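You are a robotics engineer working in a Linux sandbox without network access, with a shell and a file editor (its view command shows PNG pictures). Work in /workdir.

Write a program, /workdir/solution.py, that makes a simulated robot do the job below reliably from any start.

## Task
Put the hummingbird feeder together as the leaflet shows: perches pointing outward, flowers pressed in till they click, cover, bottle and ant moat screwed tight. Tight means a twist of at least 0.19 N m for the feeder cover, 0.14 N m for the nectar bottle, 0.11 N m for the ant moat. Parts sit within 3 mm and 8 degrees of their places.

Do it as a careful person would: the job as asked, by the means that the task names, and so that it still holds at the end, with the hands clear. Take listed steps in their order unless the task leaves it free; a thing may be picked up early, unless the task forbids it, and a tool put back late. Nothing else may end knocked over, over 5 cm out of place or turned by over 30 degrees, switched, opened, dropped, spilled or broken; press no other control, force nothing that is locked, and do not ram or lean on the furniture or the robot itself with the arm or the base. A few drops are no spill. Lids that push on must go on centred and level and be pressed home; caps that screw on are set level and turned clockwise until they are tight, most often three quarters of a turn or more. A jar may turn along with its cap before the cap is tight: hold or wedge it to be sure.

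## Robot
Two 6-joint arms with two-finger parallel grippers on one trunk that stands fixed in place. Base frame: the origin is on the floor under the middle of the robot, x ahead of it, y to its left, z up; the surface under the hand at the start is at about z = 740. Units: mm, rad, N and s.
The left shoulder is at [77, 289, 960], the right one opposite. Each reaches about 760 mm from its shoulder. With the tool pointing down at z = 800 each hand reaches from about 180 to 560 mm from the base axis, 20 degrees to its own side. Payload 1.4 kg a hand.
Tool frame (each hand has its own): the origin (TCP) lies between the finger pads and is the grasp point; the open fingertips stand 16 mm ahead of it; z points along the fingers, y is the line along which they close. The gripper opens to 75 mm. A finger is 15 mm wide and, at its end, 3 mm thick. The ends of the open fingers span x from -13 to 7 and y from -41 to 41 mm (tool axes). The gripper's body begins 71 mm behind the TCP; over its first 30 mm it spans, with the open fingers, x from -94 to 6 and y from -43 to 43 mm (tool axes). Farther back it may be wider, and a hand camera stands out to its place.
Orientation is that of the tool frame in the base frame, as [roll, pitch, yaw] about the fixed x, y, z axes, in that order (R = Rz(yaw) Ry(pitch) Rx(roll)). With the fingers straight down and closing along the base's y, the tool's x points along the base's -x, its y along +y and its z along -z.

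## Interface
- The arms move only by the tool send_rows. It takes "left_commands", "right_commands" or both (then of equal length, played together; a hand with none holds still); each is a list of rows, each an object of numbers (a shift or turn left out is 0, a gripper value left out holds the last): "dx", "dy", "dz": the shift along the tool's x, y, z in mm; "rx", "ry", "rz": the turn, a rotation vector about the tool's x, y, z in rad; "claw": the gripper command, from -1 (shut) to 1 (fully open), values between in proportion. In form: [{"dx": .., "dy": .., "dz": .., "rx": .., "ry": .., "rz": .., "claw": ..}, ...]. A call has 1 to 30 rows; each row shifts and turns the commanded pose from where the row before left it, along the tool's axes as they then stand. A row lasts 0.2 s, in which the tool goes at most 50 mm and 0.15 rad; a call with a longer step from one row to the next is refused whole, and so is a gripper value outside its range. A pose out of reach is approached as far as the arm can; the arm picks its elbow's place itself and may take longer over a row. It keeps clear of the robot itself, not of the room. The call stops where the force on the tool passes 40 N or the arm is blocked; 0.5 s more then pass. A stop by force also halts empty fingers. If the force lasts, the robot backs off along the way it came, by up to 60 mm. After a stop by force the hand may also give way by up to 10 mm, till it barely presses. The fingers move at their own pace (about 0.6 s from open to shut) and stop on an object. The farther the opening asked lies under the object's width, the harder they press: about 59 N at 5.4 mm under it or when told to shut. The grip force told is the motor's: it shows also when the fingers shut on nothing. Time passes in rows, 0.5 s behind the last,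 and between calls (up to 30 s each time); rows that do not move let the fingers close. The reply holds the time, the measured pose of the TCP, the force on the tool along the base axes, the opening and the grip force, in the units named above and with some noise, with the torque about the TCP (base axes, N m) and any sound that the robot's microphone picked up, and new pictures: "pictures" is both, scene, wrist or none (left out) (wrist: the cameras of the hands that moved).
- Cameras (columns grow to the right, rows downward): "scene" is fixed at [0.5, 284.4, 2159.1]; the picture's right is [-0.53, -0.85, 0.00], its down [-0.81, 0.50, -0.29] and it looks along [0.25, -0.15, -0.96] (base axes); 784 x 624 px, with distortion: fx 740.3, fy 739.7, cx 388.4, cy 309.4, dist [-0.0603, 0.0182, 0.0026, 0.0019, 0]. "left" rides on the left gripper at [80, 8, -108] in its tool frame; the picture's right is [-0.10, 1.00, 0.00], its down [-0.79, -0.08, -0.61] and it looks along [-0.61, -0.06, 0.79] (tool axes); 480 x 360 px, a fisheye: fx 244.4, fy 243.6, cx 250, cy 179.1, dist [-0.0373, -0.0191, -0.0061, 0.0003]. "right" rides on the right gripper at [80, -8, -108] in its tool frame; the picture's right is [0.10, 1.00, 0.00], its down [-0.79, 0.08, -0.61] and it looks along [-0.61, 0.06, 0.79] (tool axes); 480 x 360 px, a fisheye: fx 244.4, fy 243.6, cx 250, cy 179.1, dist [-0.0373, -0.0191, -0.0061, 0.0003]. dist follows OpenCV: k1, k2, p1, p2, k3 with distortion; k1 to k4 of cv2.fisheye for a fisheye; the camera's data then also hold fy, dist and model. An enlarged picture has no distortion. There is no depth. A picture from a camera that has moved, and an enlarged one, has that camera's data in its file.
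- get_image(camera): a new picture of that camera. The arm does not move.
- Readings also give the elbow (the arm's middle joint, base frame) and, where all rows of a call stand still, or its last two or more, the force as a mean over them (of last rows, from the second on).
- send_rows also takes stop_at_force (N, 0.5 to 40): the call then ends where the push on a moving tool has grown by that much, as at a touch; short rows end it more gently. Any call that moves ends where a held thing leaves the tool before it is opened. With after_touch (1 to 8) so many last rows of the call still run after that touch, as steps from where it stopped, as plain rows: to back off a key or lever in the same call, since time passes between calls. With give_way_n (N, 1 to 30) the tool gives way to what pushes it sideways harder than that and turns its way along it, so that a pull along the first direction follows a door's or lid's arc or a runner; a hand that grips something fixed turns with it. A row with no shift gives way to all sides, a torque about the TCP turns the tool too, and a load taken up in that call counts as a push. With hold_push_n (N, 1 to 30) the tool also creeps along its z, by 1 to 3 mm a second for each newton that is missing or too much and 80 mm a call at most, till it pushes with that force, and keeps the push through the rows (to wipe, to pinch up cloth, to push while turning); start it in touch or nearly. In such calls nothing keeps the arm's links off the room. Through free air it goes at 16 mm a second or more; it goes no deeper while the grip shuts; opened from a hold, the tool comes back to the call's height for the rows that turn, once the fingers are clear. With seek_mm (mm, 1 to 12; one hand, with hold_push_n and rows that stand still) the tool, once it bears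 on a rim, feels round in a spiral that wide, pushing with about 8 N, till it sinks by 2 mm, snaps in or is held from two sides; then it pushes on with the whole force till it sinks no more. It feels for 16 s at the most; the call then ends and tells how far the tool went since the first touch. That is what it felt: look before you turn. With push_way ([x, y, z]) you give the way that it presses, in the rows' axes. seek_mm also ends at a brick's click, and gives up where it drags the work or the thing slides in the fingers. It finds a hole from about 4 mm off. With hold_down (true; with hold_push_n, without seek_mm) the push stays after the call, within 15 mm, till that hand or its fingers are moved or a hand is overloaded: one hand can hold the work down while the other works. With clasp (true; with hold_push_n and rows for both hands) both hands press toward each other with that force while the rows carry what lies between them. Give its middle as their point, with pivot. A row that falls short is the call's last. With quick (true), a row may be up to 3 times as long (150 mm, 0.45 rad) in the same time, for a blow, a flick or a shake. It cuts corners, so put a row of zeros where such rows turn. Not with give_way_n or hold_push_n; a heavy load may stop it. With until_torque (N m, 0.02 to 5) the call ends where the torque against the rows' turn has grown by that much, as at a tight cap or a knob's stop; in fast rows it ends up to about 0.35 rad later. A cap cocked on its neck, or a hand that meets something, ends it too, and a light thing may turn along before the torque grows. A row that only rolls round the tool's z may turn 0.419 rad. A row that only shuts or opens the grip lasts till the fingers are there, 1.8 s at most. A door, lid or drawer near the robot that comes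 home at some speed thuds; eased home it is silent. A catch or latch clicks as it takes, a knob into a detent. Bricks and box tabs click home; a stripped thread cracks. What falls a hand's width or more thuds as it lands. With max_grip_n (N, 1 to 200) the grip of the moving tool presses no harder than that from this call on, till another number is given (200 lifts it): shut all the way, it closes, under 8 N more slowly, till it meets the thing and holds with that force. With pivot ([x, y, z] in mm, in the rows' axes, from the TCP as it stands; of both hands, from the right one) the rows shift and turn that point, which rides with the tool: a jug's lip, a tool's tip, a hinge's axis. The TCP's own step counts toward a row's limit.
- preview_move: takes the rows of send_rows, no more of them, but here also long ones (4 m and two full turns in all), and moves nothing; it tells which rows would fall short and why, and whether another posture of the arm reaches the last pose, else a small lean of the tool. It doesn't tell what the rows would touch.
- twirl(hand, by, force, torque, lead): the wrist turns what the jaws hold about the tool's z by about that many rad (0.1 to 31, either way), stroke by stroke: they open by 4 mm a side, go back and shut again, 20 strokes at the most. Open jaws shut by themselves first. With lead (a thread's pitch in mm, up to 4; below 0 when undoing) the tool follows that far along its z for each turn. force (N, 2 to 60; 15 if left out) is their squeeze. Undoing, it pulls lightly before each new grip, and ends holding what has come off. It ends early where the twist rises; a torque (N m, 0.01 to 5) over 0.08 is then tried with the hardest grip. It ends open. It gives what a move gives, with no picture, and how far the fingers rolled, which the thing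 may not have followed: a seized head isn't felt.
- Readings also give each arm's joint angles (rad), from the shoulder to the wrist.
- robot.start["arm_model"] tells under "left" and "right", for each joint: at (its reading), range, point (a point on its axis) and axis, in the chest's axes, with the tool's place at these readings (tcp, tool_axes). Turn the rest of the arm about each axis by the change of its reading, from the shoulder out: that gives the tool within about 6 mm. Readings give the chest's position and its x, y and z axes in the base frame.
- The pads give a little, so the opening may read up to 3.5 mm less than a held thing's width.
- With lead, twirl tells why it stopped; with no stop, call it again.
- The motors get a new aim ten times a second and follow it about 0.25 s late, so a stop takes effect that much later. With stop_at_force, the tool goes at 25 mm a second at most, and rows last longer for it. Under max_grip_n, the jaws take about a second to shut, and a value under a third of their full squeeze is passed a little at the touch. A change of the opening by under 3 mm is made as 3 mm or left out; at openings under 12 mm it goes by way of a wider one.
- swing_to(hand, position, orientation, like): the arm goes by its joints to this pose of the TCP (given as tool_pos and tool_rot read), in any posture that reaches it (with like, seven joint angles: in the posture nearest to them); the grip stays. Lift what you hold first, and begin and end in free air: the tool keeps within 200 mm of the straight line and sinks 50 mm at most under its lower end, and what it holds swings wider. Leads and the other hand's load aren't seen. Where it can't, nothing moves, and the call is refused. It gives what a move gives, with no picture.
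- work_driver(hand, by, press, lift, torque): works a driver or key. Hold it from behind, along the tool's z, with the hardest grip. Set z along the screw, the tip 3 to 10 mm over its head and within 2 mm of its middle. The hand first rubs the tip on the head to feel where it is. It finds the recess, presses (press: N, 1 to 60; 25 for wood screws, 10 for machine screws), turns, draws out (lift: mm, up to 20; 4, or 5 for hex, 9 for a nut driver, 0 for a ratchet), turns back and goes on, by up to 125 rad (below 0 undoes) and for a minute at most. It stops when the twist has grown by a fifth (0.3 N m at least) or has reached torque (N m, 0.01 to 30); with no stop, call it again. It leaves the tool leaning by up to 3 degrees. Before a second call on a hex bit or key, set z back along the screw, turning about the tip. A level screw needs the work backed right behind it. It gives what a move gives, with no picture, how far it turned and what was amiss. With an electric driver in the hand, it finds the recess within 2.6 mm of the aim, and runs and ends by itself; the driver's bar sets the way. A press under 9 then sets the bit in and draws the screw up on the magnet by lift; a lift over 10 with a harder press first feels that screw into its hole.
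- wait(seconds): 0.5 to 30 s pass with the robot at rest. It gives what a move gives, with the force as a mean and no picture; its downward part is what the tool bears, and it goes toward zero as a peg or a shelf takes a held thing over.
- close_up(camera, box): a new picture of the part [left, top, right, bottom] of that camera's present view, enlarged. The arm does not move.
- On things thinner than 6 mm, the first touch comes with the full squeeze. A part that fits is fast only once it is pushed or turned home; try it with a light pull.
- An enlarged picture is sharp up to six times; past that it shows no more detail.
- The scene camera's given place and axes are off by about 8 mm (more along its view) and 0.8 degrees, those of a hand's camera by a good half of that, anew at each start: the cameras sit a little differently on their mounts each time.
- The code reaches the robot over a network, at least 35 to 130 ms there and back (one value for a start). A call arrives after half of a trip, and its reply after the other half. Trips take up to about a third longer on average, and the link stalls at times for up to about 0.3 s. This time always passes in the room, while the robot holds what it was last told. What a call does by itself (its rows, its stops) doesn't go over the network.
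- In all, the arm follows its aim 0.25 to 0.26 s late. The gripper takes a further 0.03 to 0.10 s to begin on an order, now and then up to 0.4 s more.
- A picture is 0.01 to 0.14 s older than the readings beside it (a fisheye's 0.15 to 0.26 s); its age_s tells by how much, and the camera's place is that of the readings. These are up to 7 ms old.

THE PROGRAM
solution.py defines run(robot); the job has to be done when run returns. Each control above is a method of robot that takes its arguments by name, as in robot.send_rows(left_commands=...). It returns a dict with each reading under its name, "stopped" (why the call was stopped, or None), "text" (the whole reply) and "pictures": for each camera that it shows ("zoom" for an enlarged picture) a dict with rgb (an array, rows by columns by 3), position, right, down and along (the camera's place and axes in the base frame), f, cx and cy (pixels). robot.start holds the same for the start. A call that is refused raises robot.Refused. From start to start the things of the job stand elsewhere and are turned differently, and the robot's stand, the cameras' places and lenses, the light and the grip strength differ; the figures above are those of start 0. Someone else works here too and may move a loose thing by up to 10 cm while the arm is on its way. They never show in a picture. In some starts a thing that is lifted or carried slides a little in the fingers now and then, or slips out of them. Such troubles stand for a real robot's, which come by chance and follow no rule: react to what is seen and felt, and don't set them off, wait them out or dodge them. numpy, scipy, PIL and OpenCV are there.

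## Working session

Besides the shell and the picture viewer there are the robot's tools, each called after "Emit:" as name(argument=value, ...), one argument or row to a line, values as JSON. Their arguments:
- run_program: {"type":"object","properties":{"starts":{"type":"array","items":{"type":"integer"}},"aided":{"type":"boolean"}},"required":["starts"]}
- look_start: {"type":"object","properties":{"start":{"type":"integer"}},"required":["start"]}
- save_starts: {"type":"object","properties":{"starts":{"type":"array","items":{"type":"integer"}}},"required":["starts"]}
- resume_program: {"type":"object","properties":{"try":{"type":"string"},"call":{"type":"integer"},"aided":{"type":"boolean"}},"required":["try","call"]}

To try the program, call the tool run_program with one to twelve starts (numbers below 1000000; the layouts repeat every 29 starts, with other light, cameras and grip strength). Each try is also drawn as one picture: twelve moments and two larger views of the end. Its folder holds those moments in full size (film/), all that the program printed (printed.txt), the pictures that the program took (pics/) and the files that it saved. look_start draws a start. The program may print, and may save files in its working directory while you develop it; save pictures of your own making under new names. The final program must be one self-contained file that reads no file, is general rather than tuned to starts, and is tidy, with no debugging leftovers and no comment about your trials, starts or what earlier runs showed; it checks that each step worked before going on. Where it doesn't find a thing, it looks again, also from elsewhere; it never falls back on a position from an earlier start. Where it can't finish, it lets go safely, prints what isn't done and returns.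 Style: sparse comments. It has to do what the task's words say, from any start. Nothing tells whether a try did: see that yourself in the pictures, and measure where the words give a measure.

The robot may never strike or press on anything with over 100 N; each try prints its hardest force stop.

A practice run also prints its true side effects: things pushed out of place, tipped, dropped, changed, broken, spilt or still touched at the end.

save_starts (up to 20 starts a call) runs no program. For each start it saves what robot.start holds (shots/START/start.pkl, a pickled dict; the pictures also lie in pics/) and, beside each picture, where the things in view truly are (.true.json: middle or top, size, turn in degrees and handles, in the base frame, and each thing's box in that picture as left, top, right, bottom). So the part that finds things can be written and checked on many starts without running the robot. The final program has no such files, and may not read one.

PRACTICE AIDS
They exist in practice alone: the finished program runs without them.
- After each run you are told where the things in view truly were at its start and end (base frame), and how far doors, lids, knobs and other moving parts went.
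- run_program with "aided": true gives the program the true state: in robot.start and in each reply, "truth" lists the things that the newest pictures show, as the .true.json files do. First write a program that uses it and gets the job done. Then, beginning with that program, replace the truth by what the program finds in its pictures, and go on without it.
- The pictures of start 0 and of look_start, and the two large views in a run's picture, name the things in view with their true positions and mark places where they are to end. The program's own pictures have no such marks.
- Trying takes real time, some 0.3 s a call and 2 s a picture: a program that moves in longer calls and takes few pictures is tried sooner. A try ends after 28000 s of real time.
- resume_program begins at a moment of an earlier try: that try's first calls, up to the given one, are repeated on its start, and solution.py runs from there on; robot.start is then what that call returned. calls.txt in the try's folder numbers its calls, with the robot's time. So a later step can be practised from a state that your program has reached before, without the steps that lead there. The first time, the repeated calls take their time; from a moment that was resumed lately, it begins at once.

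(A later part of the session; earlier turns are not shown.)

```bash
cd /workdir/dev && cat src/a_geometry.py src/b_shapes.py
```

```text
"""Assembles the hummingbird feeder: cover, perches, flowers, bottle, ant moat.

Lengths are in mm and angles in degrees; poses are 4 x 4 matrices.
"""
import copy
import functools
import itertools

import cv2
import numpy as np
from scipy.ndimage import map_coordinates
from scipy.spatial import ConvexHull, cKDTree
from scipy.spatial.transform import Rotation

TABLE = 740.0
SIDE = {'left': 1.0, 'right': -1.0}
X, Y, Z = range(3)
FIFTHS = np.arange(5) * 72.0


class Setback(Exception):
    """A step went wrong, but may be tried again."""


class Unfinished(Exception):
    """The job cannot go on."""


# ---------------------------------------------------------------- geometry

def norm(v):
    return np.linalg.norm(v, axis=-1)


def unit(v):
    return v / np.maximum(norm(v), 1e-9)[..., None]


def frame(rotation=np.eye(3), place=(0, 0, 0)):
    pose = np.eye(4)
    pose[:3, :3], pose[:3, 3] = rotation, place
    return pose


def shift(x=0.0, y=0.0, z=0.0):
    return frame(place=(x, y, z))


def turn(axis, angle):
    angle = np.radians(angle)
    pose = np.tile(np.eye(4), np.shape(angle) + (1, 1))
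    a, b = (axis + 1) % 3, (axis + 2) % 3
    pose[..., a, a] = pose[..., b, b] = np.cos(angle)
    pose[..., b, a] = np.sin(angle)
    pose[..., a, b] = -np.sin(angle)
    return pose


def inverse(pose):
    return np.linalg.inv(pose)


def moved(pose, points):
    return np.asarray(points, float) @ pose[:3, :3].T + pose[:3, 3]


def twist(step):
    return frame(cv2.Rodrigues(np.radians(np.array(step[3:], float)))[0], step[:3])


def untwist(pose):
    return np.r_[pose[:3, 3], np.degrees(Rotation.from_matrix(pose[:3, :3]).as_rotvec())]


def gap(a, b):
    """Distance and angle between two poses."""
    step = untwist(inverse(a) @ b)
    return norm(step[:3]), norm(step[3:])


def adjoint(pose):
    rotation = pose[:3, :3]
    lever = np.radians(np.cross(pose[:3, 3], rotation.T).T)
    return np.block([[rotation, lever], [np.zeros((3, 3)), rotation]])


def tilt(pose):
    return np.degrees(np.arccos(np.clip(pose[..., 2, 2], -1, 1)))


def levelled(pose):
    """The pose with its z axis set upright by the least turn."""
    axis = unit(np.cross(pose[:3, 2], (0, 0, 1.0)))
    return frame(twist(np.r_[0, 0, 0, axis * tilt(pose)])[:3, :3] @ pose[:3, :3], pose[:3, 3])


def pointing_down(place, yaw=0.0, lean=0.0, roll=0.0):
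    """Tool pose with the fingers down, leaning by lean towards the heading yaw."""
    return shift(*place) @ turn(Z, yaw) @ turn(Y, 180 - lean) @ turn(Z, roll)


# -------------------------------------------------------------- kinematics

JOINTS = ((Z, (0, 0, 0)), (Y, (20, 0, 0)), (Y, (0, 0, 264)),
          (Y, (-60, 0, 245)), (X, (0, 0, 74)), (Z, (0, 0, 35.3)))
FLANGE = shift(44, 0, 131)
LOWEST = np.array([-148.0, -88, 17, -88, -88, -118])
HIGHEST = np.array([148.0, 118, 175, 88, 88, 118])
MASSES = ((1, 1.2, (0, 0, 132)), (2, 1.0, (-50, 0, 125)), (3, 0.45, (0, 0, 60)),
          (4, 0.4, (0, 0, 20)), (5, 0.75, (5, 0, 40)))


def links(angles):
    """Frames of the six joints and the tool, in the shoulder's frame."""
    pose, frames = np.eye(4), []
    for (axis, offset), angle in zip(JOINTS, np.moveaxis(angles, -1, 0)):
        pose = pose @ shift(*offset) @ turn(axis, angle)
        frames.append(pose)
    return frames + [pose @ FLANGE]


def joint_angles(pose):
    """Angles that reach tool poses in the shoulder's frame, and the stretch to spare."""
    wrist = pose[..., :3, 3] - 44 * pose[..., :3, 0] - 166.3 * pose[..., :3, 2]
    swing = np.degrees(np.arctan2(wrist[..., 1], wrist[..., 0]))
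    hand = turn(Z, -swing) @ pose
    pitch = np.arctan2(hand[..., 0, 2], hand[..., 2, 2]) % (2 * np.pi)
    out = norm(wrist[..., :2]) - 20 - 74 * np.sin(pitch)
    up = wrist[..., 2] - 74 * np.cos(pitch)
    upper, fore = 264.0, np.hypot(60, 245)
    bend = np.arccos(np.clip((out ** 2 + up ** 2 - upper ** 2 - fore ** 2) / (2 * upper * fore), -1, 1))
    lift = np.arctan2(out, up) - np.arctan2(fore * np.sin(bend), upper + fore * np.cos(bend))
    elbow = bend + np.arctan2(60, 245)
    rest = np.degrees([lift, elbow, pitch - lift - elbow, -np.arcsin(np.clip(hand[..., 1, 2], -1, 1)),
                       np.arctan2(hand[..., 1, 0], hand[..., 1, 1])])
    return np.stack([swing, *rest], -1), upper + fore - np.hypot(out, up)


def weight_torques(angles):
    frames, torques = links(angles), np.zeros(6)
    for link, mass, middle in MASSES:
        place = moved(frames[link], middle)
        for j in range(link + 1):
            axis, lever = frames[j][:3, JOINTS[j][0]], place - frames[j][:3, 3]
            torques[j] += (axis[1] * lever[0] - axis[0] * lever[1]) * mass * 0.00981
    return torques
# ------------------------------------------------------------------ shapes

def lathe(profile, sides=32, centre=(0, 0)):
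    angle = np.arange(sides) * 2 * np.pi / sides
    ring = np.c_[np.cos(angle), np.sin(angle)] * 2 / (1 + np.cos(np.pi / sides))
    return np.vstack([np.c_[centre + radius * ring, np.full(sides, z)] for radius, z in profile])


def box(xs, ys, zs):
    return np.array(list(itertools.product(xs, ys, zs)), float)


def rod(start, end, radius, sides=12):
    along = np.subtract(end, start)
    axes = np.linalg.svd(along[None])[2][::-1].T
    axes[:, 2] = unit(along)
    return moved(frame(axes, start), lathe([(radius, 0), (radius, norm(along))], sides))


def fivefold(points):
    return [moved(turn(Z, angle), points) for angle in FIFTHS]


class Convex:
    def __init__(self, corners, colour=None):
        self.corners, self.colour = corners, colour
        self.low, self.high = corners.min(0), corners.max(0)
        self.centre, self.radius = (self.low + self.high) / 2, norm(self.high - self.low) / 2
        hull = ConvexHull(corners)
        self.faces, self.planes = corners[hull.simplices], np.unique(hull.equations.round(4), axis=0)

    def entry(self, eye, rays):
        """How many of their lengths the rays run before they enter."""
        slope = rays @ self.planes[:, :3].T
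        run = -(self.planes[:, :3] @ eye + self.planes[:, 3]) / np.where(slope == 0, 1e-12, slope)
        near, far = np.where(slope < 0, run, -np.inf).max(1), np.where(slope < 0, np.inf, run).min(1)
        return np.where((0 < near) & (near < far), near, np.inf)

    def distance(self, points, limit):
        near = points[((points > self.low - limit) & (points < self.high + limit)).all(1)]
        return (near @ self.planes[:, :3].T + self.planes[:, 3]).max(1).min(initial=limit)

    def surface(self, spacing):
        points = [self.corners]
        for face in self.faces:
            count = int(norm(face - np.roll(face, 1, 0)).max() / spacing * 1.5) + 1
            a, b = np.nonzero(np.tri(count + 1))
            points.append(np.c_[count - a, a - b, b] @ face / count)
        points = np.vstack(points)
        return points[np.unique((points / spacing).round(), axis=0, return_index=True)[1]]


class Shape:
    """Convex pieces, with the dark holes and red rings drawn on them."""

    def __init__(self, name, colour, pieces, holes=(), rings=(), pale=(), folds=1, spacing=3.0):
        self.name, self.colour, self.holes, self.rings = name, colour, list(holes), rings
        self.symmetries = turn(Z, np.arange(folds) * 360 / folds)
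        self.pieces = [Convex(p, colour) for p in pieces] + [Convex(p, 'pale') for p in pale]
        self.corners = np.vstack([piece.corners for piece in self.pieces])
        self.centre = (self.corners.min(0) + self.corners.max(0)) / 2
        self.radius = norm(self.corners - self.centre).max()
        self.hull = self.corners[ConvexHull(self.corners).vertices]
        self.spacing = spacing

    def surface(self):
        return np.vstack([piece.surface(self.spacing) for piece in self.pieces])

    def carrying(self, parts):
        """A copy that includes other shapes, given with their poses on this one."""
        whole = copy.copy(self)
        whole.pieces = self.pieces + [Convex(moved(pose, piece.corners), piece.colour)
                                      for shape, pose in parts for piece in shape.pieces]
        whole.holes = self.holes + [moved(pose, hole) for shape, pose in parts for hole in shape.holes]
        return whole

    def nearest(self, pose, other):
        """Of the poses that look just like pose, the one most like other."""
        alike = pose @ self.symmetries
        return alike[(alike[:, :3, :3] * other[:3, :3]).sum((1, 2)).argmax()]

    def resting(self, pose, place, floor=TABLE):
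        """The shape, turned as pose, with its middle over place and its foot on the floor."""
        corners = self.corners @ pose[:3, :3].T
        middle = pose[:2, :3] @ self.centre
        return frame(pose[:3, :3], (*(place[:2] - middle), floor - corners[:, 2].min()))


LUG_RADIUS, LUG_TOP = 74.3, 15.25
PORT_RADIUS, COVER_FACE, SOCKET_TOP = 43.5, 11.9, 29.2
COVER_ENTRY, COVER_SEAT = 24.8, 20.65
PEG, STEM = 11.73, 8.2
MOAT_RING = [(7.75 * np.cos(a), 0, 56 + 7.75 * np.sin(a)) for a in np.arange(13) * np.pi / 6]

BASIN = Shape('basin', 'red',
              [lathe([(58.55, 0), (58.55, 27.4)], 48)] + fivefold(box((54, 87), (-9.75, 9.75), (0, LUG_TOP))),
              fivefold(box((LUG_RADIUS - 4.1, LUG_RADIUS + 4.1), (-5.06, 5.06), [LUG_TOP])), folds=5, spacing=4)
COVER = Shape('cover', 'red',
              [lathe([(64.2, 0), (64.2, 9.9), (62.2, COVER_FACE)], 48), lathe([(16.9, COVER_FACE), (16.9, SOCKET_TOP)])],
              fivefold(lathe([(4.1, COVER_FACE)], 16, (PORT_RADIUS, 0))) + [lathe([(13.3, SOCKET_TOP)], 24)],
              folds=5, spacing=4)
PERCH = Shape('perch', 'green',
              [box((-6.63, 11.78), (-7.65, 7.65), (0, 13.3)), box((-3.57, 3.57), (-4.59, 4.59), (-PEG, 0)),
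               rod((11.78, 0, 7.75), (35.95, 0, 7.75), 2.68), rod((35.95, -17.4, 7.75), (35.95, 17.4, 7.75), 2.68)], spacing=2)
FLOWER = Shape('flower', 'yellow',
               [lathe([(6.82, 0), (6.82, 11.3), (5.55, 12.6)], 20), lathe([(3, -STEM), (3.6, 0.6 - STEM), (3.6, 0)], 16)]
               + fivefold(lathe([(6.3, 0), (6.3, 2.4)], 20, (7.68, 0))), [lathe([(1.55, 12.6)], 12)], folds=5, spacing=2)
BOTTLE = Shape('bottle', 'red', [lathe([(2.55, 162.6), (2.55, 173.3)], 12), lathe([(12, 158.6), (11.5, 162.6)], 20)],
               rings=[(27.75, 67.2), (27.75, 95.4), (27.75, 123.4)], folds=72, spacing=5,
               pale=[lathe([(13, 0), (13, 23.8)]), lathe([(13, 23.8), (23.9, 30.7), (27, 38.6), (27.7, 48.3), (27.7, 145.5),
                                                          (24, 154.4), (16.9, 158.4), (10, 159)])])
MOAT = Shape('moat', 'red',
             [lathe([(13.8, 0), (13.8, 12)]), lathe([(20.8, 12), (22.1, 14.7), (22.1, 34.8)]), rod((0, 0, 34.8), (0, 0, 48.3), 2.2)]
             + [rod(a, b, 1.72, 6) for a, b in zip(MOAT_RING, MOAT_RING[1:])], folds=2)
BOARD = Shape('board', 'wood', [box((-134, 134), (-64.4, 64.4), (1, 19.3))], folds=2, spacing=5)
BLOCK = Shape('block', 'wood', [box((-49.3, 49.3), (-44.3, 44.3), (2, 29.5))], [lathe([(13.4, 29.5)], 24)], folds=2, spacing=5)

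# Sections through a finger: z, front x, back x, outer y, inner y.
FINGER = ((16, 4.9, -6.8, 2.5, 0), (15, 5.9, -7.8, 2.7, 0), (-10, 5.4, -27.7, 7.5, 0.5), (-28, 6.3, -45.7, 14.2, 2.1),
          (-42, 6.1, -68, 20.5, 2), (-50, 7, -92, 24, 0), (-64, 7, -92, 24, 0))
MOUNT = {'left': frame(cv2.Rodrigues(np.array([-0.4955, -0.5472, 1.6019]))[0], (79.8, 8, -108.1)),
         'right': frame(cv2.Rodrigues(np.array([-0.5334, -0.4834, 1.4164]))[0], (79.8, -8, -108.8))}


def fingers(opening, spans=((0, 3), (2, 4), (3, 5), (4, 7)), fullness=0.5):
    return [np.array([(x, side * (opening / 2 + y), z) for z, front, back, outer, inner in FINGER[first:last]
                      for x, y in ((front, inner), (back, inner), (front, outer),
                                   (front - 3 + fullness * (back - front), outer))])
            for side in (1, -1) for first, last in spans]


def gripper(opening):
    return gripper_shape(round(opening))


@functools.cache
def gripper_shape(opening):
    body = [box((-97, 12), (-46, 46), (-100, -59)), lathe([(38, -175), (38, -100)], 10, (-44, 0)),
            box((68, 100), (-22, 22), (-132, -101)), box((0, 75), (-14, 14), (-140, -108))]
    return Shape('gripper', 'black', fingers(opening) + body, spacing=20)
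```

```bash
cd /workdir/dev && cat src/d_estimate.py src/f_room.py
```

```text
# -------------------------------------------------------------- estimation

def variance(*spreads):
    return np.diag(np.square(spreads, dtype=float))


class Estimate:
    """One Kalman filter over the errors of both arms and the poses of all things."""

    def __init__(self):
        self.nodes, self.cov = [], np.zeros((0, 0))

    def enrol(self, node, spread):
        self.nodes.append(node)
        self.cov = np.pad(self.cov, (0, len(spread)))
        node.slot = slice(len(self.cov) - len(spread), len(self.cov))
        self.loosen(node, spread)

    def loosen(self, node, spread, keep=1.0):
        self.cov[node.slot] *= keep
        self.cov[:, node.slot] *= keep
        self.cov[node.slot, node.slot] += spread

    def expect(self, base, node):
        """Pose of a node in a base's frame, how it depends on the state, and its covariance."""
        pose = node.pose()
        slope = adjoint(inverse(pose)) @ (node.slope() - base.slope())
        return inverse(base.pose()) @ pose, slope, slope @ self.cov @ slope.T

    def update(self, slope, info, evidence):
        reach = self.cov @ slope.T
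        gain = reach @ np.linalg.inv(np.eye(6) + info @ slope @ reach)
        self.cov -= gain @ info @ reach.T
        self.cov = (self.cov + self.cov.T) / 2
        step = gain @ evidence
        for node in self.nodes:
            node.correct(step[node.slot])

    def ground(self, thing, height, spread):
        """Tells that a thing's lowest point lies at about this height."""
        foot = thing.corners()[thing.corners()[:, 2].argmin()]
        info = np.diag([0, 0, spread ** -2, 0, 0, 0])
        self.update(adjoint(shift(*-foot)) @ thing.slope(), info, info[2] * (height - foot[2]))

    def touch(self, base, thing, height):
        """Tells how high a thing stands in a base's frame."""
        pose, slope, _ = self.expect(base, thing)
        way = np.r_[pose[2, :3], 0, 0, 0]
        self.update(slope, np.outer(way, way) / 0.4 ** 2, way * (height - pose[2, 3]) / 0.4 ** 2)

    def weigh(self, camera, thing, match):
        """What a match says beyond the expected pose, and how surprising that is."""
        expected, slope, spread = self.expect(camera, thing)
        sight = (0.003 if thing.shape.radius > 50 else 0.01) * (1 if camera.arm else 4) * inverse(match.pose)[:3, 3]
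        floor = variance(0.1, 0.1, 0.1, 0.15, 0.15, 0.15)
        floor[:3, :3] += np.outer(sight, sight)
        soften = np.linalg.inv(np.eye(6) + match.info @ floor)
        info = soften @ match.info
        evidence = soften @ (match.info @ untwist(inverse(expected) @ match.pose) - match.pull)
        surprise = evidence @ np.linalg.solve(info + info @ spread @ info + 1e-4 * np.eye(6), evidence)
        return (slope, info, evidence), surprise


class Node:
    """A frame that hangs on a parent, or on the room."""

    def __init__(self, estimate, parent, local, spread):
        self.estimate, self.parent, self.local = estimate, parent, local
        estimate.enrol(self, spread)

    def pose(self):
        return self.parent.pose() @ self.local if self.parent else self.local

    def slope(self):
        slope = self.parent.slope() if self.parent else np.zeros((6, len(self.estimate.cov)))
        slope[:, self.slot] += adjoint(self.pose()) @ self.freedom()
        return slope

    def freedom(self):
        return np.eye(6)

    def correct(self, step):
        self.local = self.local @ twist(step)

    def hang(self, parent, pose, spread):
        self.parent, self.local = parent, inverse(parent.pose()) @ pose if parent else pose
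        self.estimate.loosen(self, spread, keep=0.0)


class Joints(Node):
    """The arm's chain, with an offset and a sag under gravity at each joint."""

    def __init__(self, estimate, parent):
        super().__init__(estimate, parent, np.eye(4), variance(1, 1, 1, 2.5, 2.5, 2.5, 0, 0.03, 0.15, 0.2, 0.25, 0.1))
        self.errors = np.array([0, 0, 0, 0, 0, 0, 0, 0.04, 0.08, 0.45, 0.14, 0.0])
        self.read = np.zeros(6)

    def error(self, read):
        return self.errors[:6] + self.errors[6:] * weight_torques(read)

    def note(self, read):
        self.read, self.torques = read, weight_torques(read)
        self.correct(0)

    def correct(self, step):
        self.errors += step
        self.frames = links(self.read + self.errors[:6] + self.errors[6:] * self.torques)
        self.local = self.frames[-1]

    def freedom(self):
        back = inverse(self.local)
        axes = np.array([adjoint(back @ link)[:, 3 + axis] for link, (axis, _) in zip(self.frames, JOINTS)]).T
        return np.c_[axes, axes * self.torques]


class Camera(Node):
    def __init__(self, estimate, name, data, parent, local, spread):
        super().__init__(estimate, parent, local, spread)
        self.name, self.lens, self.balance, self.arm = name, Lens(data), white_balance(data['rgb']), None


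class Thing(Node):
    def __init__(self, estimate, shape):
        super().__init__(estimate, None, np.eye(4), np.eye(6))
        self.shape, self.known, self.fitted, self.sights = shape, False, False, []

    def middle(self):
        return moved(self.pose(), self.shape.centre)

    def corners(self):
        return moved(self.pose(), self.shape.corners)
# ---------------------------------------------------------------- the room

def turns(tilts, step, spins=(0,), top=360):
    return [turn(Z, yaw) @ turn(Y, lean) @ turn(Z, spin) for lean in tilts
            for yaw in (np.arange(0, top, step) if lean % 180 else [0]) for spin in spins]


FLAT = (BASIN, COVER, BOARD, BLOCK)
PERCH_REST = 27.0
LIKELY = {BASIN: turns([0], 0, range(0, 72, 6)), COVER: turns([0], 0, range(0, 72, 12)),
          BOARD: turns([0], 0, range(0, 180, 6)), BLOCK: turns([0], 0, range(0, 180, 9)),
          PERCH: [turn(Z, yaw) @ turn(Y, pitch) @ turn(X, roll) for yaw in range(0, 360, 10)
                  for pitch, roll in ((PERCH_REST, 0), (0, 0), (-16, 73), (-16, -73), (5, 180))],
          FLOWER: turns((0, 22, 45, 68, 90, 124, 150, 180), 20, (0, 24, 48)),
          BOTTLE: turns((0, 90), 5), MOAT: turns((0, 80, 100), 12, range(0, 180, 45))}
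USUAL_TILT = {BASIN: 0, COVER: 0, BOARD: 0, BLOCK: 0, PERCH: PERCH_REST, FLOWER: 0, BOTTLE: 90, MOAT: 90}
ANY_WAY = turns(range(0, 181, 20), 20, range(0, 360, 24))
AREAS = {BASIN: (3000, 24000), COVER: (3000, 20000), BOARD: (7000, 48000), BLOCK: (2000, 14000),
         PERCH: (110, 1500), FLOWER: (110, 1200), MOAT: (450, 3600), BOTTLE: (150, 9000)}
CHEST = Convex(box((0, 150), (-420, 420), (850, 900))).surface(20)


class Room:
    """What is known of the things on the table, and how to look at them and move among them."""

    def __init__(self, robot):
        self.robot, self.estimate = robot, Estimate()
        self.arms = [Arm(robot, side, self.estimate) for side in SIDE]
        data = robot.start['pictures']['scene']
        self.scene = Camera(self.estimate, 'scene', data, None, given_pose(data), variance(6, 6, 12, 0.7, 0.7, 0.7))
        shapes = [BASIN, COVER, BOARD, BLOCK, BOTTLE, MOAT] + [PERCH] * 5 + [FLOWER] * 5
        self.things = [Thing(self.estimate, shape) for shape in shapes]
        self.footprints = []
        self.basin, self.cover, self.board, self.block, self.bottle, self.moat = self.things[:6]

    def known(self, *without):
        return [thing for thing in self.things if thing.known and thing not in without]

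    def other(self, arm):
        return self.arms[arm is self.arms[0]]

    # Pictures

    def snap(self, camera, box=None):
        if box is None:
            data = self.robot.get_image(camera=camera.name)['pictures'][camera.name]
        else:
            data = self.robot.close_up(camera=camera.name, box=box)['pictures']['zoom']
        if camera.arm:
            camera.arm.note(given_pose(data) @ inverse(camera.arm.given_mount))
        return Picture(data, camera, camera.balance)

    def zoom(self, camera, points, margin):
        """An enlarged picture that shows these points with a margin around them."""
        lens, seen = camera.lens, moved(inverse(camera.pose()), points)
        pixels, rim_width = lens.pixels(seen), (30 * lens.fisheye, 0)
        low, high = np.clip([pixels.min(0), pixels.max(0)], 0, lens.size)
        side = np.clip((high - low).max() + 2 * margin * lens.focal[0] / norm(seen).mean(), lens.size[0] / 7, 300)
        corner = np.clip((low + high - side) / 2, rim_width, lens.size - rim_width - side)
        return self.snap(camera, [int(v) for v in (*corner, *(corner + side))])

    def around(self, camera, *without):
        view = inverse(camera.pose())
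        return ([(thing.shape, view @ thing.pose()) for thing in self.known(*without)]
                + [(gripper(arm.opening), view @ arm.pose()) for arm in self.arms])

    def find_fingers(self, arm):
        """Finds where the camera truly sits on its hand, from the open fingers in its picture."""
        shape = Shape('fingers', 'black', fingers(arm.opening, ((0, 3), (2, 4)), 0))
        roots = Shape('roots', 'black', fingers(arm.opening + 1, ((3, 5), (4, 7))))
        picture = self.zoom(arm.camera, moved(arm.pose(), shape.corners[shape.corners[:, 2] > -15]), 22)
        poses = [inverse(MOUNT[arm.side]) @ shift(x, y, z) for x in (-5, 5) for y in (-5, 5) for z in (-5, 5)]
        spread = variance(6, 6, 6, 0.2, 0.2, 0.2)
        best = max((Match(shape, picture, pose, spread, [(roots, pose)], 30) for pose in poses),
                   key=lambda match: match.merit)
        best = Match(shape, picture, frame(poses[0][:3, :3], best.pose[:3, 3]), spread, [(roots, best.pose)], 8)
        print('fingers', arm.side, round(best.score, 2), best.merit, untwist(inverse(best.pose) @ inverse(MOUNT[arm.side])))  # DEV
        if best.score > 0.7:
            arm.camera.local = inverse(best.pose)
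        return best.score > 0.7

    def doubt(self, thing, slack):
        """Covariance for a thing that may have been pushed by about slack."""
        if thing.shape in FLAT and thing.parent is None:
            return variance(slack, slack, 0, 0, 0, slack)
        return variance(slack, slack, slack, 2 * slack, 2 * slack, 2 * slack)

    def root(self, thing):
        return self.root(thing.parent) if isinstance(thing.parent, Thing) else thing

    def accept(self, camera, thing, match):
        for slack in (0, 2, 10):
            self.estimate.loosen(self.root(thing), self.doubt(self.root(thing), slack))
            news, surprise = self.estimate.weigh(camera, thing, match)
            if surprise < 35:
                break
        self.last = surprise, slack, match.score, match.merit  # DEV
        self.estimate.update(*news)
        thing.sights.append(unit(camera.pose()[:3, 3] - thing.middle()))

    def track(self, picture, thing):
        """Refines a thing's pose, if the picture shows it about where it is expected."""
        pose, _, spread = self.estimate.expect(picture.camera, thing)
        spread = 4 * spread + variance(1, 1, 1, 1, 1, 1)
        scale = picture.focal[0] / norm(pose[:3, 3])
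        reach = np.clip(scale * np.sqrt(np.trace(spread[:3, :3])), 6, 26)
        match = Match(thing.shape, picture, pose, spread, self.around(picture.camera, thing), reach)
        self.last = match.score, match.merit  # DEV
        if match.score < (0.55 if thing.parent else 0.65 if thing.shape.rings else 0.73) or match.hits < 22:
            return False
        self.accept(picture.camera, thing, match)
        return True

    def recognise(self, picture, thing, place, ways=None):
        """The best match of a loose thing near a place, searched over the ways that it may lie."""
        shape, eye = thing.shape, picture.camera.pose()
        parts = [part for part in self.known(thing) if self.root(part) is thing]
        whole = shape.carrying([(part.shape, inverse(thing.pose()) @ part.pose()) for part in parts])
        poses, others = [], self.around(picture.camera, thing, *parts)
        for way in LIKELY[shape] if ways is None else ways:
            pose = shape.resting(way, place)
            rise = (moved(pose, shape.centre)[2] - place[2]) / (eye[2, 3] - place[2])
            poses.append(inverse(eye) @ shift(*(rise * (eye[:3, 3] - place))[:2]) @ pose)
        spread = variance(20, 20, 20, 2, 2, 10) if shape in FLAT else variance(20, 20, 20, 12, 12, 12)
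        best = max(search(whole, picture, poses, spread, others),
                   key=lambda match: match.merit - 4 * (abs(tilt(eye @ match.pose) - USUAL_TILT[shape]) > 6))
        if thing.known and best.score > 0.5:
            pose = shape.nearest(best.pose, inverse(eye) @ thing.pose())
            alike = pose @ shape.symmetries[:None if parts else 1]
            matches = [Match(whole, picture, pose, spread, others, 3) for pose in alike]
            best = max(matches, key=lambda match: match.merit + 8 * (match is matches[0]))
        foot = moved(eye @ best.pose, shape.corners)[:, 2].min() - TABLE
        doubt = 12 + 0.04 * norm(best.pose[:3, 3])
        self.last = best.score, best.merit, foot  # DEV
        if best.score > (0.65 if shape.rings else 0.75) and best.merit > 20 and -doubt < foot < doubt + 35 * (shape not in FLAT):
            return best

    def adopt(self, camera, thing, match):
        """Takes a match as the thing's pose, afresh unless it agrees with what was known."""
        pose = camera.pose() @ match.pose
        afresh = not thing.known or self.estimate.weigh(camera, thing, match)[1] > 60
        if afresh:
            if thing.shape in FLAT:
                pose = levelled(pose)
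                thing.hang(None, shift(z=TABLE - pose[2, 3]) @ pose, variance(50, 50, 0.2, 0.05, 0.05, 30))
            else:
                thing.hang(None, pose, variance(50, 50, 50, 30, 30, 30))
            thing.known, thing.sights = True, []
        self.accept(camera, thing, match)
        if afresh and thing.shape not in FLAT:
            self.rest(thing, camera)

    def rest(self, thing, camera):
        """A loose thing lies on the table, unless it is seen against something that could bear it."""
        eye, place = camera.pose()[:3, 3], thing.middle()
        height = place[2] - thing.corners()[:, 2].min()
        places = eye + np.outer((TABLE + height + np.array([0, 25]) - eye[2]) / (place - eye)[2], place - eye)
        for other in self.known():
            corners = moved(inverse(other.pose()), places) * (1, 1, 0) + (0, 0, 5)
            if other.shape in FLAT and other.shape.pieces[0].distance(corners, 20) < 10:
                return self.estimate.ground(thing, TABLE + 10, 8)
        self.estimate.ground(thing, TABLE, 0.7)

    def spots(self, picture, thing):
        """Places where a wide picture has the thing's colour and nothing known accounts for it."""
        shape, eye = thing.shape, picture.camera.pose()
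        taken = np.zeros(picture.size[::-1], np.uint8)
        for other, pose in self.around(picture.camera, thing):
            if other.colour == shape.colour:
                picture.paint(other.pieces, pose, taken)
        mask = picture.colour('ring' if shape.rings else shape.colour)[1].astype(np.uint8)
        mask &= 1 - cv2.dilate(taken, np.ones((9, 9)))
        if shape.rings:
            _, labels, stats, _ = cv2.connectedComponentsWithStats(mask)
            mask &= stats[labels, 2:4].max(-1) >= 12
            span = 45 * picture.focal[0] / (eye[2, 3] - TABLE)
            mask = cv2.morphologyEx(mask, cv2.MORPH_CLOSE, np.ones((int(span) | 1,) * 2))
        _, _, stats, centres = cv2.connectedComponentsWithStats(mask)
        places = []
        for area, centre in zip(stats[1:, cv2.CC_STAT_AREA], centres[1:]):
            ray = eye[:3, :3] @ picture.ray(centre) if area > 12 else np.zeros(3)
            if ray[2] < -0.4:
                run = (TABLE + min(shape.centre[2], 28) + 4 - eye[2, 3]) / ray[2]
                if AREAS[shape][0] < area * (run / picture.focal[0]) ** 2 < AREAS[shape][1]:
                    places.append(eye[:3, 3] + run * ray)
        return places

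    def reach_of(self, place):
        return min(norm(place[:2] - arm.shoulder[:2, 3]) for arm in self.arms)

    def discover(self, wide, things, wanted, limit=3):
        """Looks closely where a wide picture may show things; wanted rates places, and those below 1 are tried."""
        failed = []
        for thing in things:
            places = [place for place in self.spots(wide, thing) if wanted(place) < 1 and place[0] > 170
                      and not any(shape is thing.shape and norm(place - spot) < 8 for shape, spot in failed)]
            for place in sorted(places, key=wanted)[:limit]:
                picture = self.zoom(wide.camera, place[None], thing.shape.radius * 1.25 + 12)
                match = self.recognise(picture, thing, place)
                print('   discover', wide.camera.name, thing.shape.name, place.round(), np.round(self.last, 2), bool(match))  # DEV
                if match:
                    self.adopt(wide.camera, thing, match)
                    break
                failed.append((thing.shape, place))

    def scan(self, things, wanted):
        """Searches the view of the scene camera; the pale bottle shows only in enlarged tiles."""
        self.discover(self.snap(self.scene), [thing for thing in things if thing is not self.bottle], wanted)
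        tiles = np.array([(x, y, TABLE + 40) for x in (370, 620) for y in (-500, -250, 0, 250, 500)], float)
        for place in sorted(tiles, key=lambda place: norm(place - (520, -250, TABLE))):
            if self.bottle in things and not self.bottle.known:
                self.discover(self.zoom(self.scene, place[None], 175), [self.bottle], wanted)

    def look(self, arm, thing, points=None, margin=6):
        """Takes a close picture of a thing, or of points near it, and refines its pose."""
        spread = self.estimate.expect(arm.camera, thing)[2]
        margin += min(50, 2 * np.sqrt(np.trace(spread[:3, :3])))
        picture = self.zoom(arm.camera, thing.corners() if points is None else points, margin)
        seen = self.track(picture, thing)
        if thing is self.basin and self.cover.fitted:
            print('      basin', seen, np.round(self.last, 2))  # DEV
            seen |= self.track(picture, self.cover)
        if not seen and thing.parent is None:
            match = self.recognise(picture, thing, thing.middle())
            if match:
                self.adopt(arm.camera, thing, match)
                seen = 'again'
        print('   look', self.robot.n, arm.side, thing.shape.name, seen, np.round(self.last, 2), thing.middle().round(1), tilt(thing.pose()).round(1))  # DEV
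        return seen

    # Room to move

    def ground(self):
        """Axes and bounds of the rectangle around all places where things were found: that much is table."""
        yaw = np.degrees(np.arctan2(*self.board.pose()[1::-1, 0])) if self.board.known else 0
        axes = turn(Z, 45 - (yaw + 45) % 90)[:2, :2]
        points = np.vstack(self.footprints)[:, :2] @ axes.T
        return axes, points.min(0), points.max(0)

    def obstacles(self, arm, *without, parked=False):
        """Points on all that the arm may meet, balls that fill the other arm, and the x where the leaflet may stand."""
        other = self.other(arm)
        pose = self.home(other) if parked else other.pose()
        things = [moved(thing.pose(), thing.shape.surface) for thing in self.known(arm.load, *without)]
        back = max([620] + [points[:, 0].max() for points in self.footprints])
        return np.vstack(things + [CHEST, moved(pose, gripper(other.opening).surface)]), other.body(other.solve(pose)[0]), back

    def clearance(self, arm, pose, opening, obstacles, load=None, limit=25.0):
        """The least distance from the hand at a pose, and from a load (shape, pose in the hand), to anything."""
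        points, balls, back = obstacles
        hand = gripper(opening)
        corners, body = moved(pose, hand.corners), arm.body(arm.solve(pose)[0])
        least = min(limit, corners[:, 2].min() - TABLE, body[:, 2].min() - 45 - TABLE,
                    (back + 35 + 0.2 * (corners[:, 2] - TABLE) - corners[:, 0]).min(),
                    norm(balls[:, None] - body).min() - 100, norm(balls[:, None] - corners).min() - 60)
        high = points[points[:, 2] > body[-12:, 2].min() - 45 - limit]
        least = min(least, norm(high[:, None] - body[-12:]).min(initial=np.inf) - 45)
        for shape, place in [(hand, pose)] + ([(load[0], pose @ load[1])] if load else []):
            near = moved(inverse(place), points[norm(points - moved(place, shape.centre)) < shape.radius + limit])
            least = min([least] + [piece.distance(near, limit) for piece in shape.pieces])
        return least

    def route(self, arm, goal, opening):
        """Tool poses from here to a goal: the lowest of some arches that stays clear."""
        obstacles, start = self.obstacles(arm), arm.pose()
        load = (arm.load.shape, arm.load.local) if arm.load else None
        width = max(opening, arm.opening)

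        def room(pose):
            foot = moved(pose @ load[1], load[0].corners)[:, 2].min() - TABLE if load else np.inf
            return min(foot, self.clearance(arm, pose, width, obstacles, load))

        def raised(pose, height):
            inward = unit(arm.shoulder[:2, 3] - pose[:2, 3])
            for pull in (0, 0.3, 0.7, 1.2):
                via = shift(*(pull * height * inward), height) @ pose
                if arm.solve(via)[1] > 2:
                    return via

        ends, best = (room(start), room(goal)), (-np.inf, None)
        low = min(start[2, 3], goal[2, 3])
        arches = [[raised(pose, max(0, low + height - pose[2, 3])) for pose in (start, goal)]
                  for height in (0, 25, 55, 90, 130, 180, 240, 300)]
        arches += [[arch[0], self.home(arm), arch[1]] for arch in arches[::2]]
        for vias in (arch for arch in arches if all(via is not None for via in arch)):
            path = self.sweep(arm, [start, *vias, goal], 22.0 if load else 32.0)
            spare = np.inf
            for pose in path:
                needed = min(16, *(0.6 * min(end, 15) - 1 + 0.2 * gap(pose, place)[0]
                                   for end, place in zip(ends, (start, goal))))
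                spare = min(spare, room(pose) - needed)
                if spare < min(0, best[0]):
                    break
            if spare >= 0:
                return path
            best = max(best, (spare, path), key=lambda pair: pair[0])
        if best[0] < -8:
            raise Setback('no clear way was found')
        return best[1]

    def sweep(self, arm, poses, pace):
        path = []
        for a, b in zip(poses, poses[1:]):
            first, last = arm.solve(a)[0], arm.solve(b)[0]
            fine = arm.true_pose(np.linspace(first, last, 11))
            steps = np.array([gap(c, d) for c, d in zip(fine, fine[1:])]).max(0) * 10
            count = int(np.ceil(max(steps[0] / pace, steps[1] / 6.5) - 0.01))
            path += list(arm.true_pose(np.linspace(first, last, count + 1)[1:]))
        return path or poses[-1:]

    def travel(self, arm, goal, opening=None):
        path = self.route(arm, goal, arm.opening if opening is None else opening)
        stopped = arm.follow(path, opening)
        if stopped:
            raise Setback(f'the {arm.side} arm was stopped: {stopped}')
        if gap(arm.pose(), goal)[0] > 8:
            arm.move(goal)

    def home(self, arm):
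        return pointing_down((270, 470 * SIDE[arm.side], 985), 35 * SIDE[arm.side], 10)

    def viewpoints(self, arm, place, distances, floor=TABLE + 50):
        """Tool poses that show a place in the free part of the camera's picture."""
        heading = np.degrees(np.arctan2(*(place[:2] - arm.shoulder[:2, 3])[::-1]))
        sight = turn(X, 18)[:3, 2]
        poses = []
        for distance, yaw, lean, roll in itertools.product(distances, (-60, -30, 0, 30, 60), (-15, 0, 15, 30), (-40, 0, 40)):
            pose = pointing_down((0, 0, 0), heading + yaw, lean, roll)
            poses.append(shift(*(place - moved(pose @ arm.camera.local, distance * sight))) @ pose)
        poses = np.array(poses)
        return poses[(arm.solve(poses)[1] > 8) & (poses[:, 2, 3] > floor) & (poses[:, 0, 3] > 190)]
```

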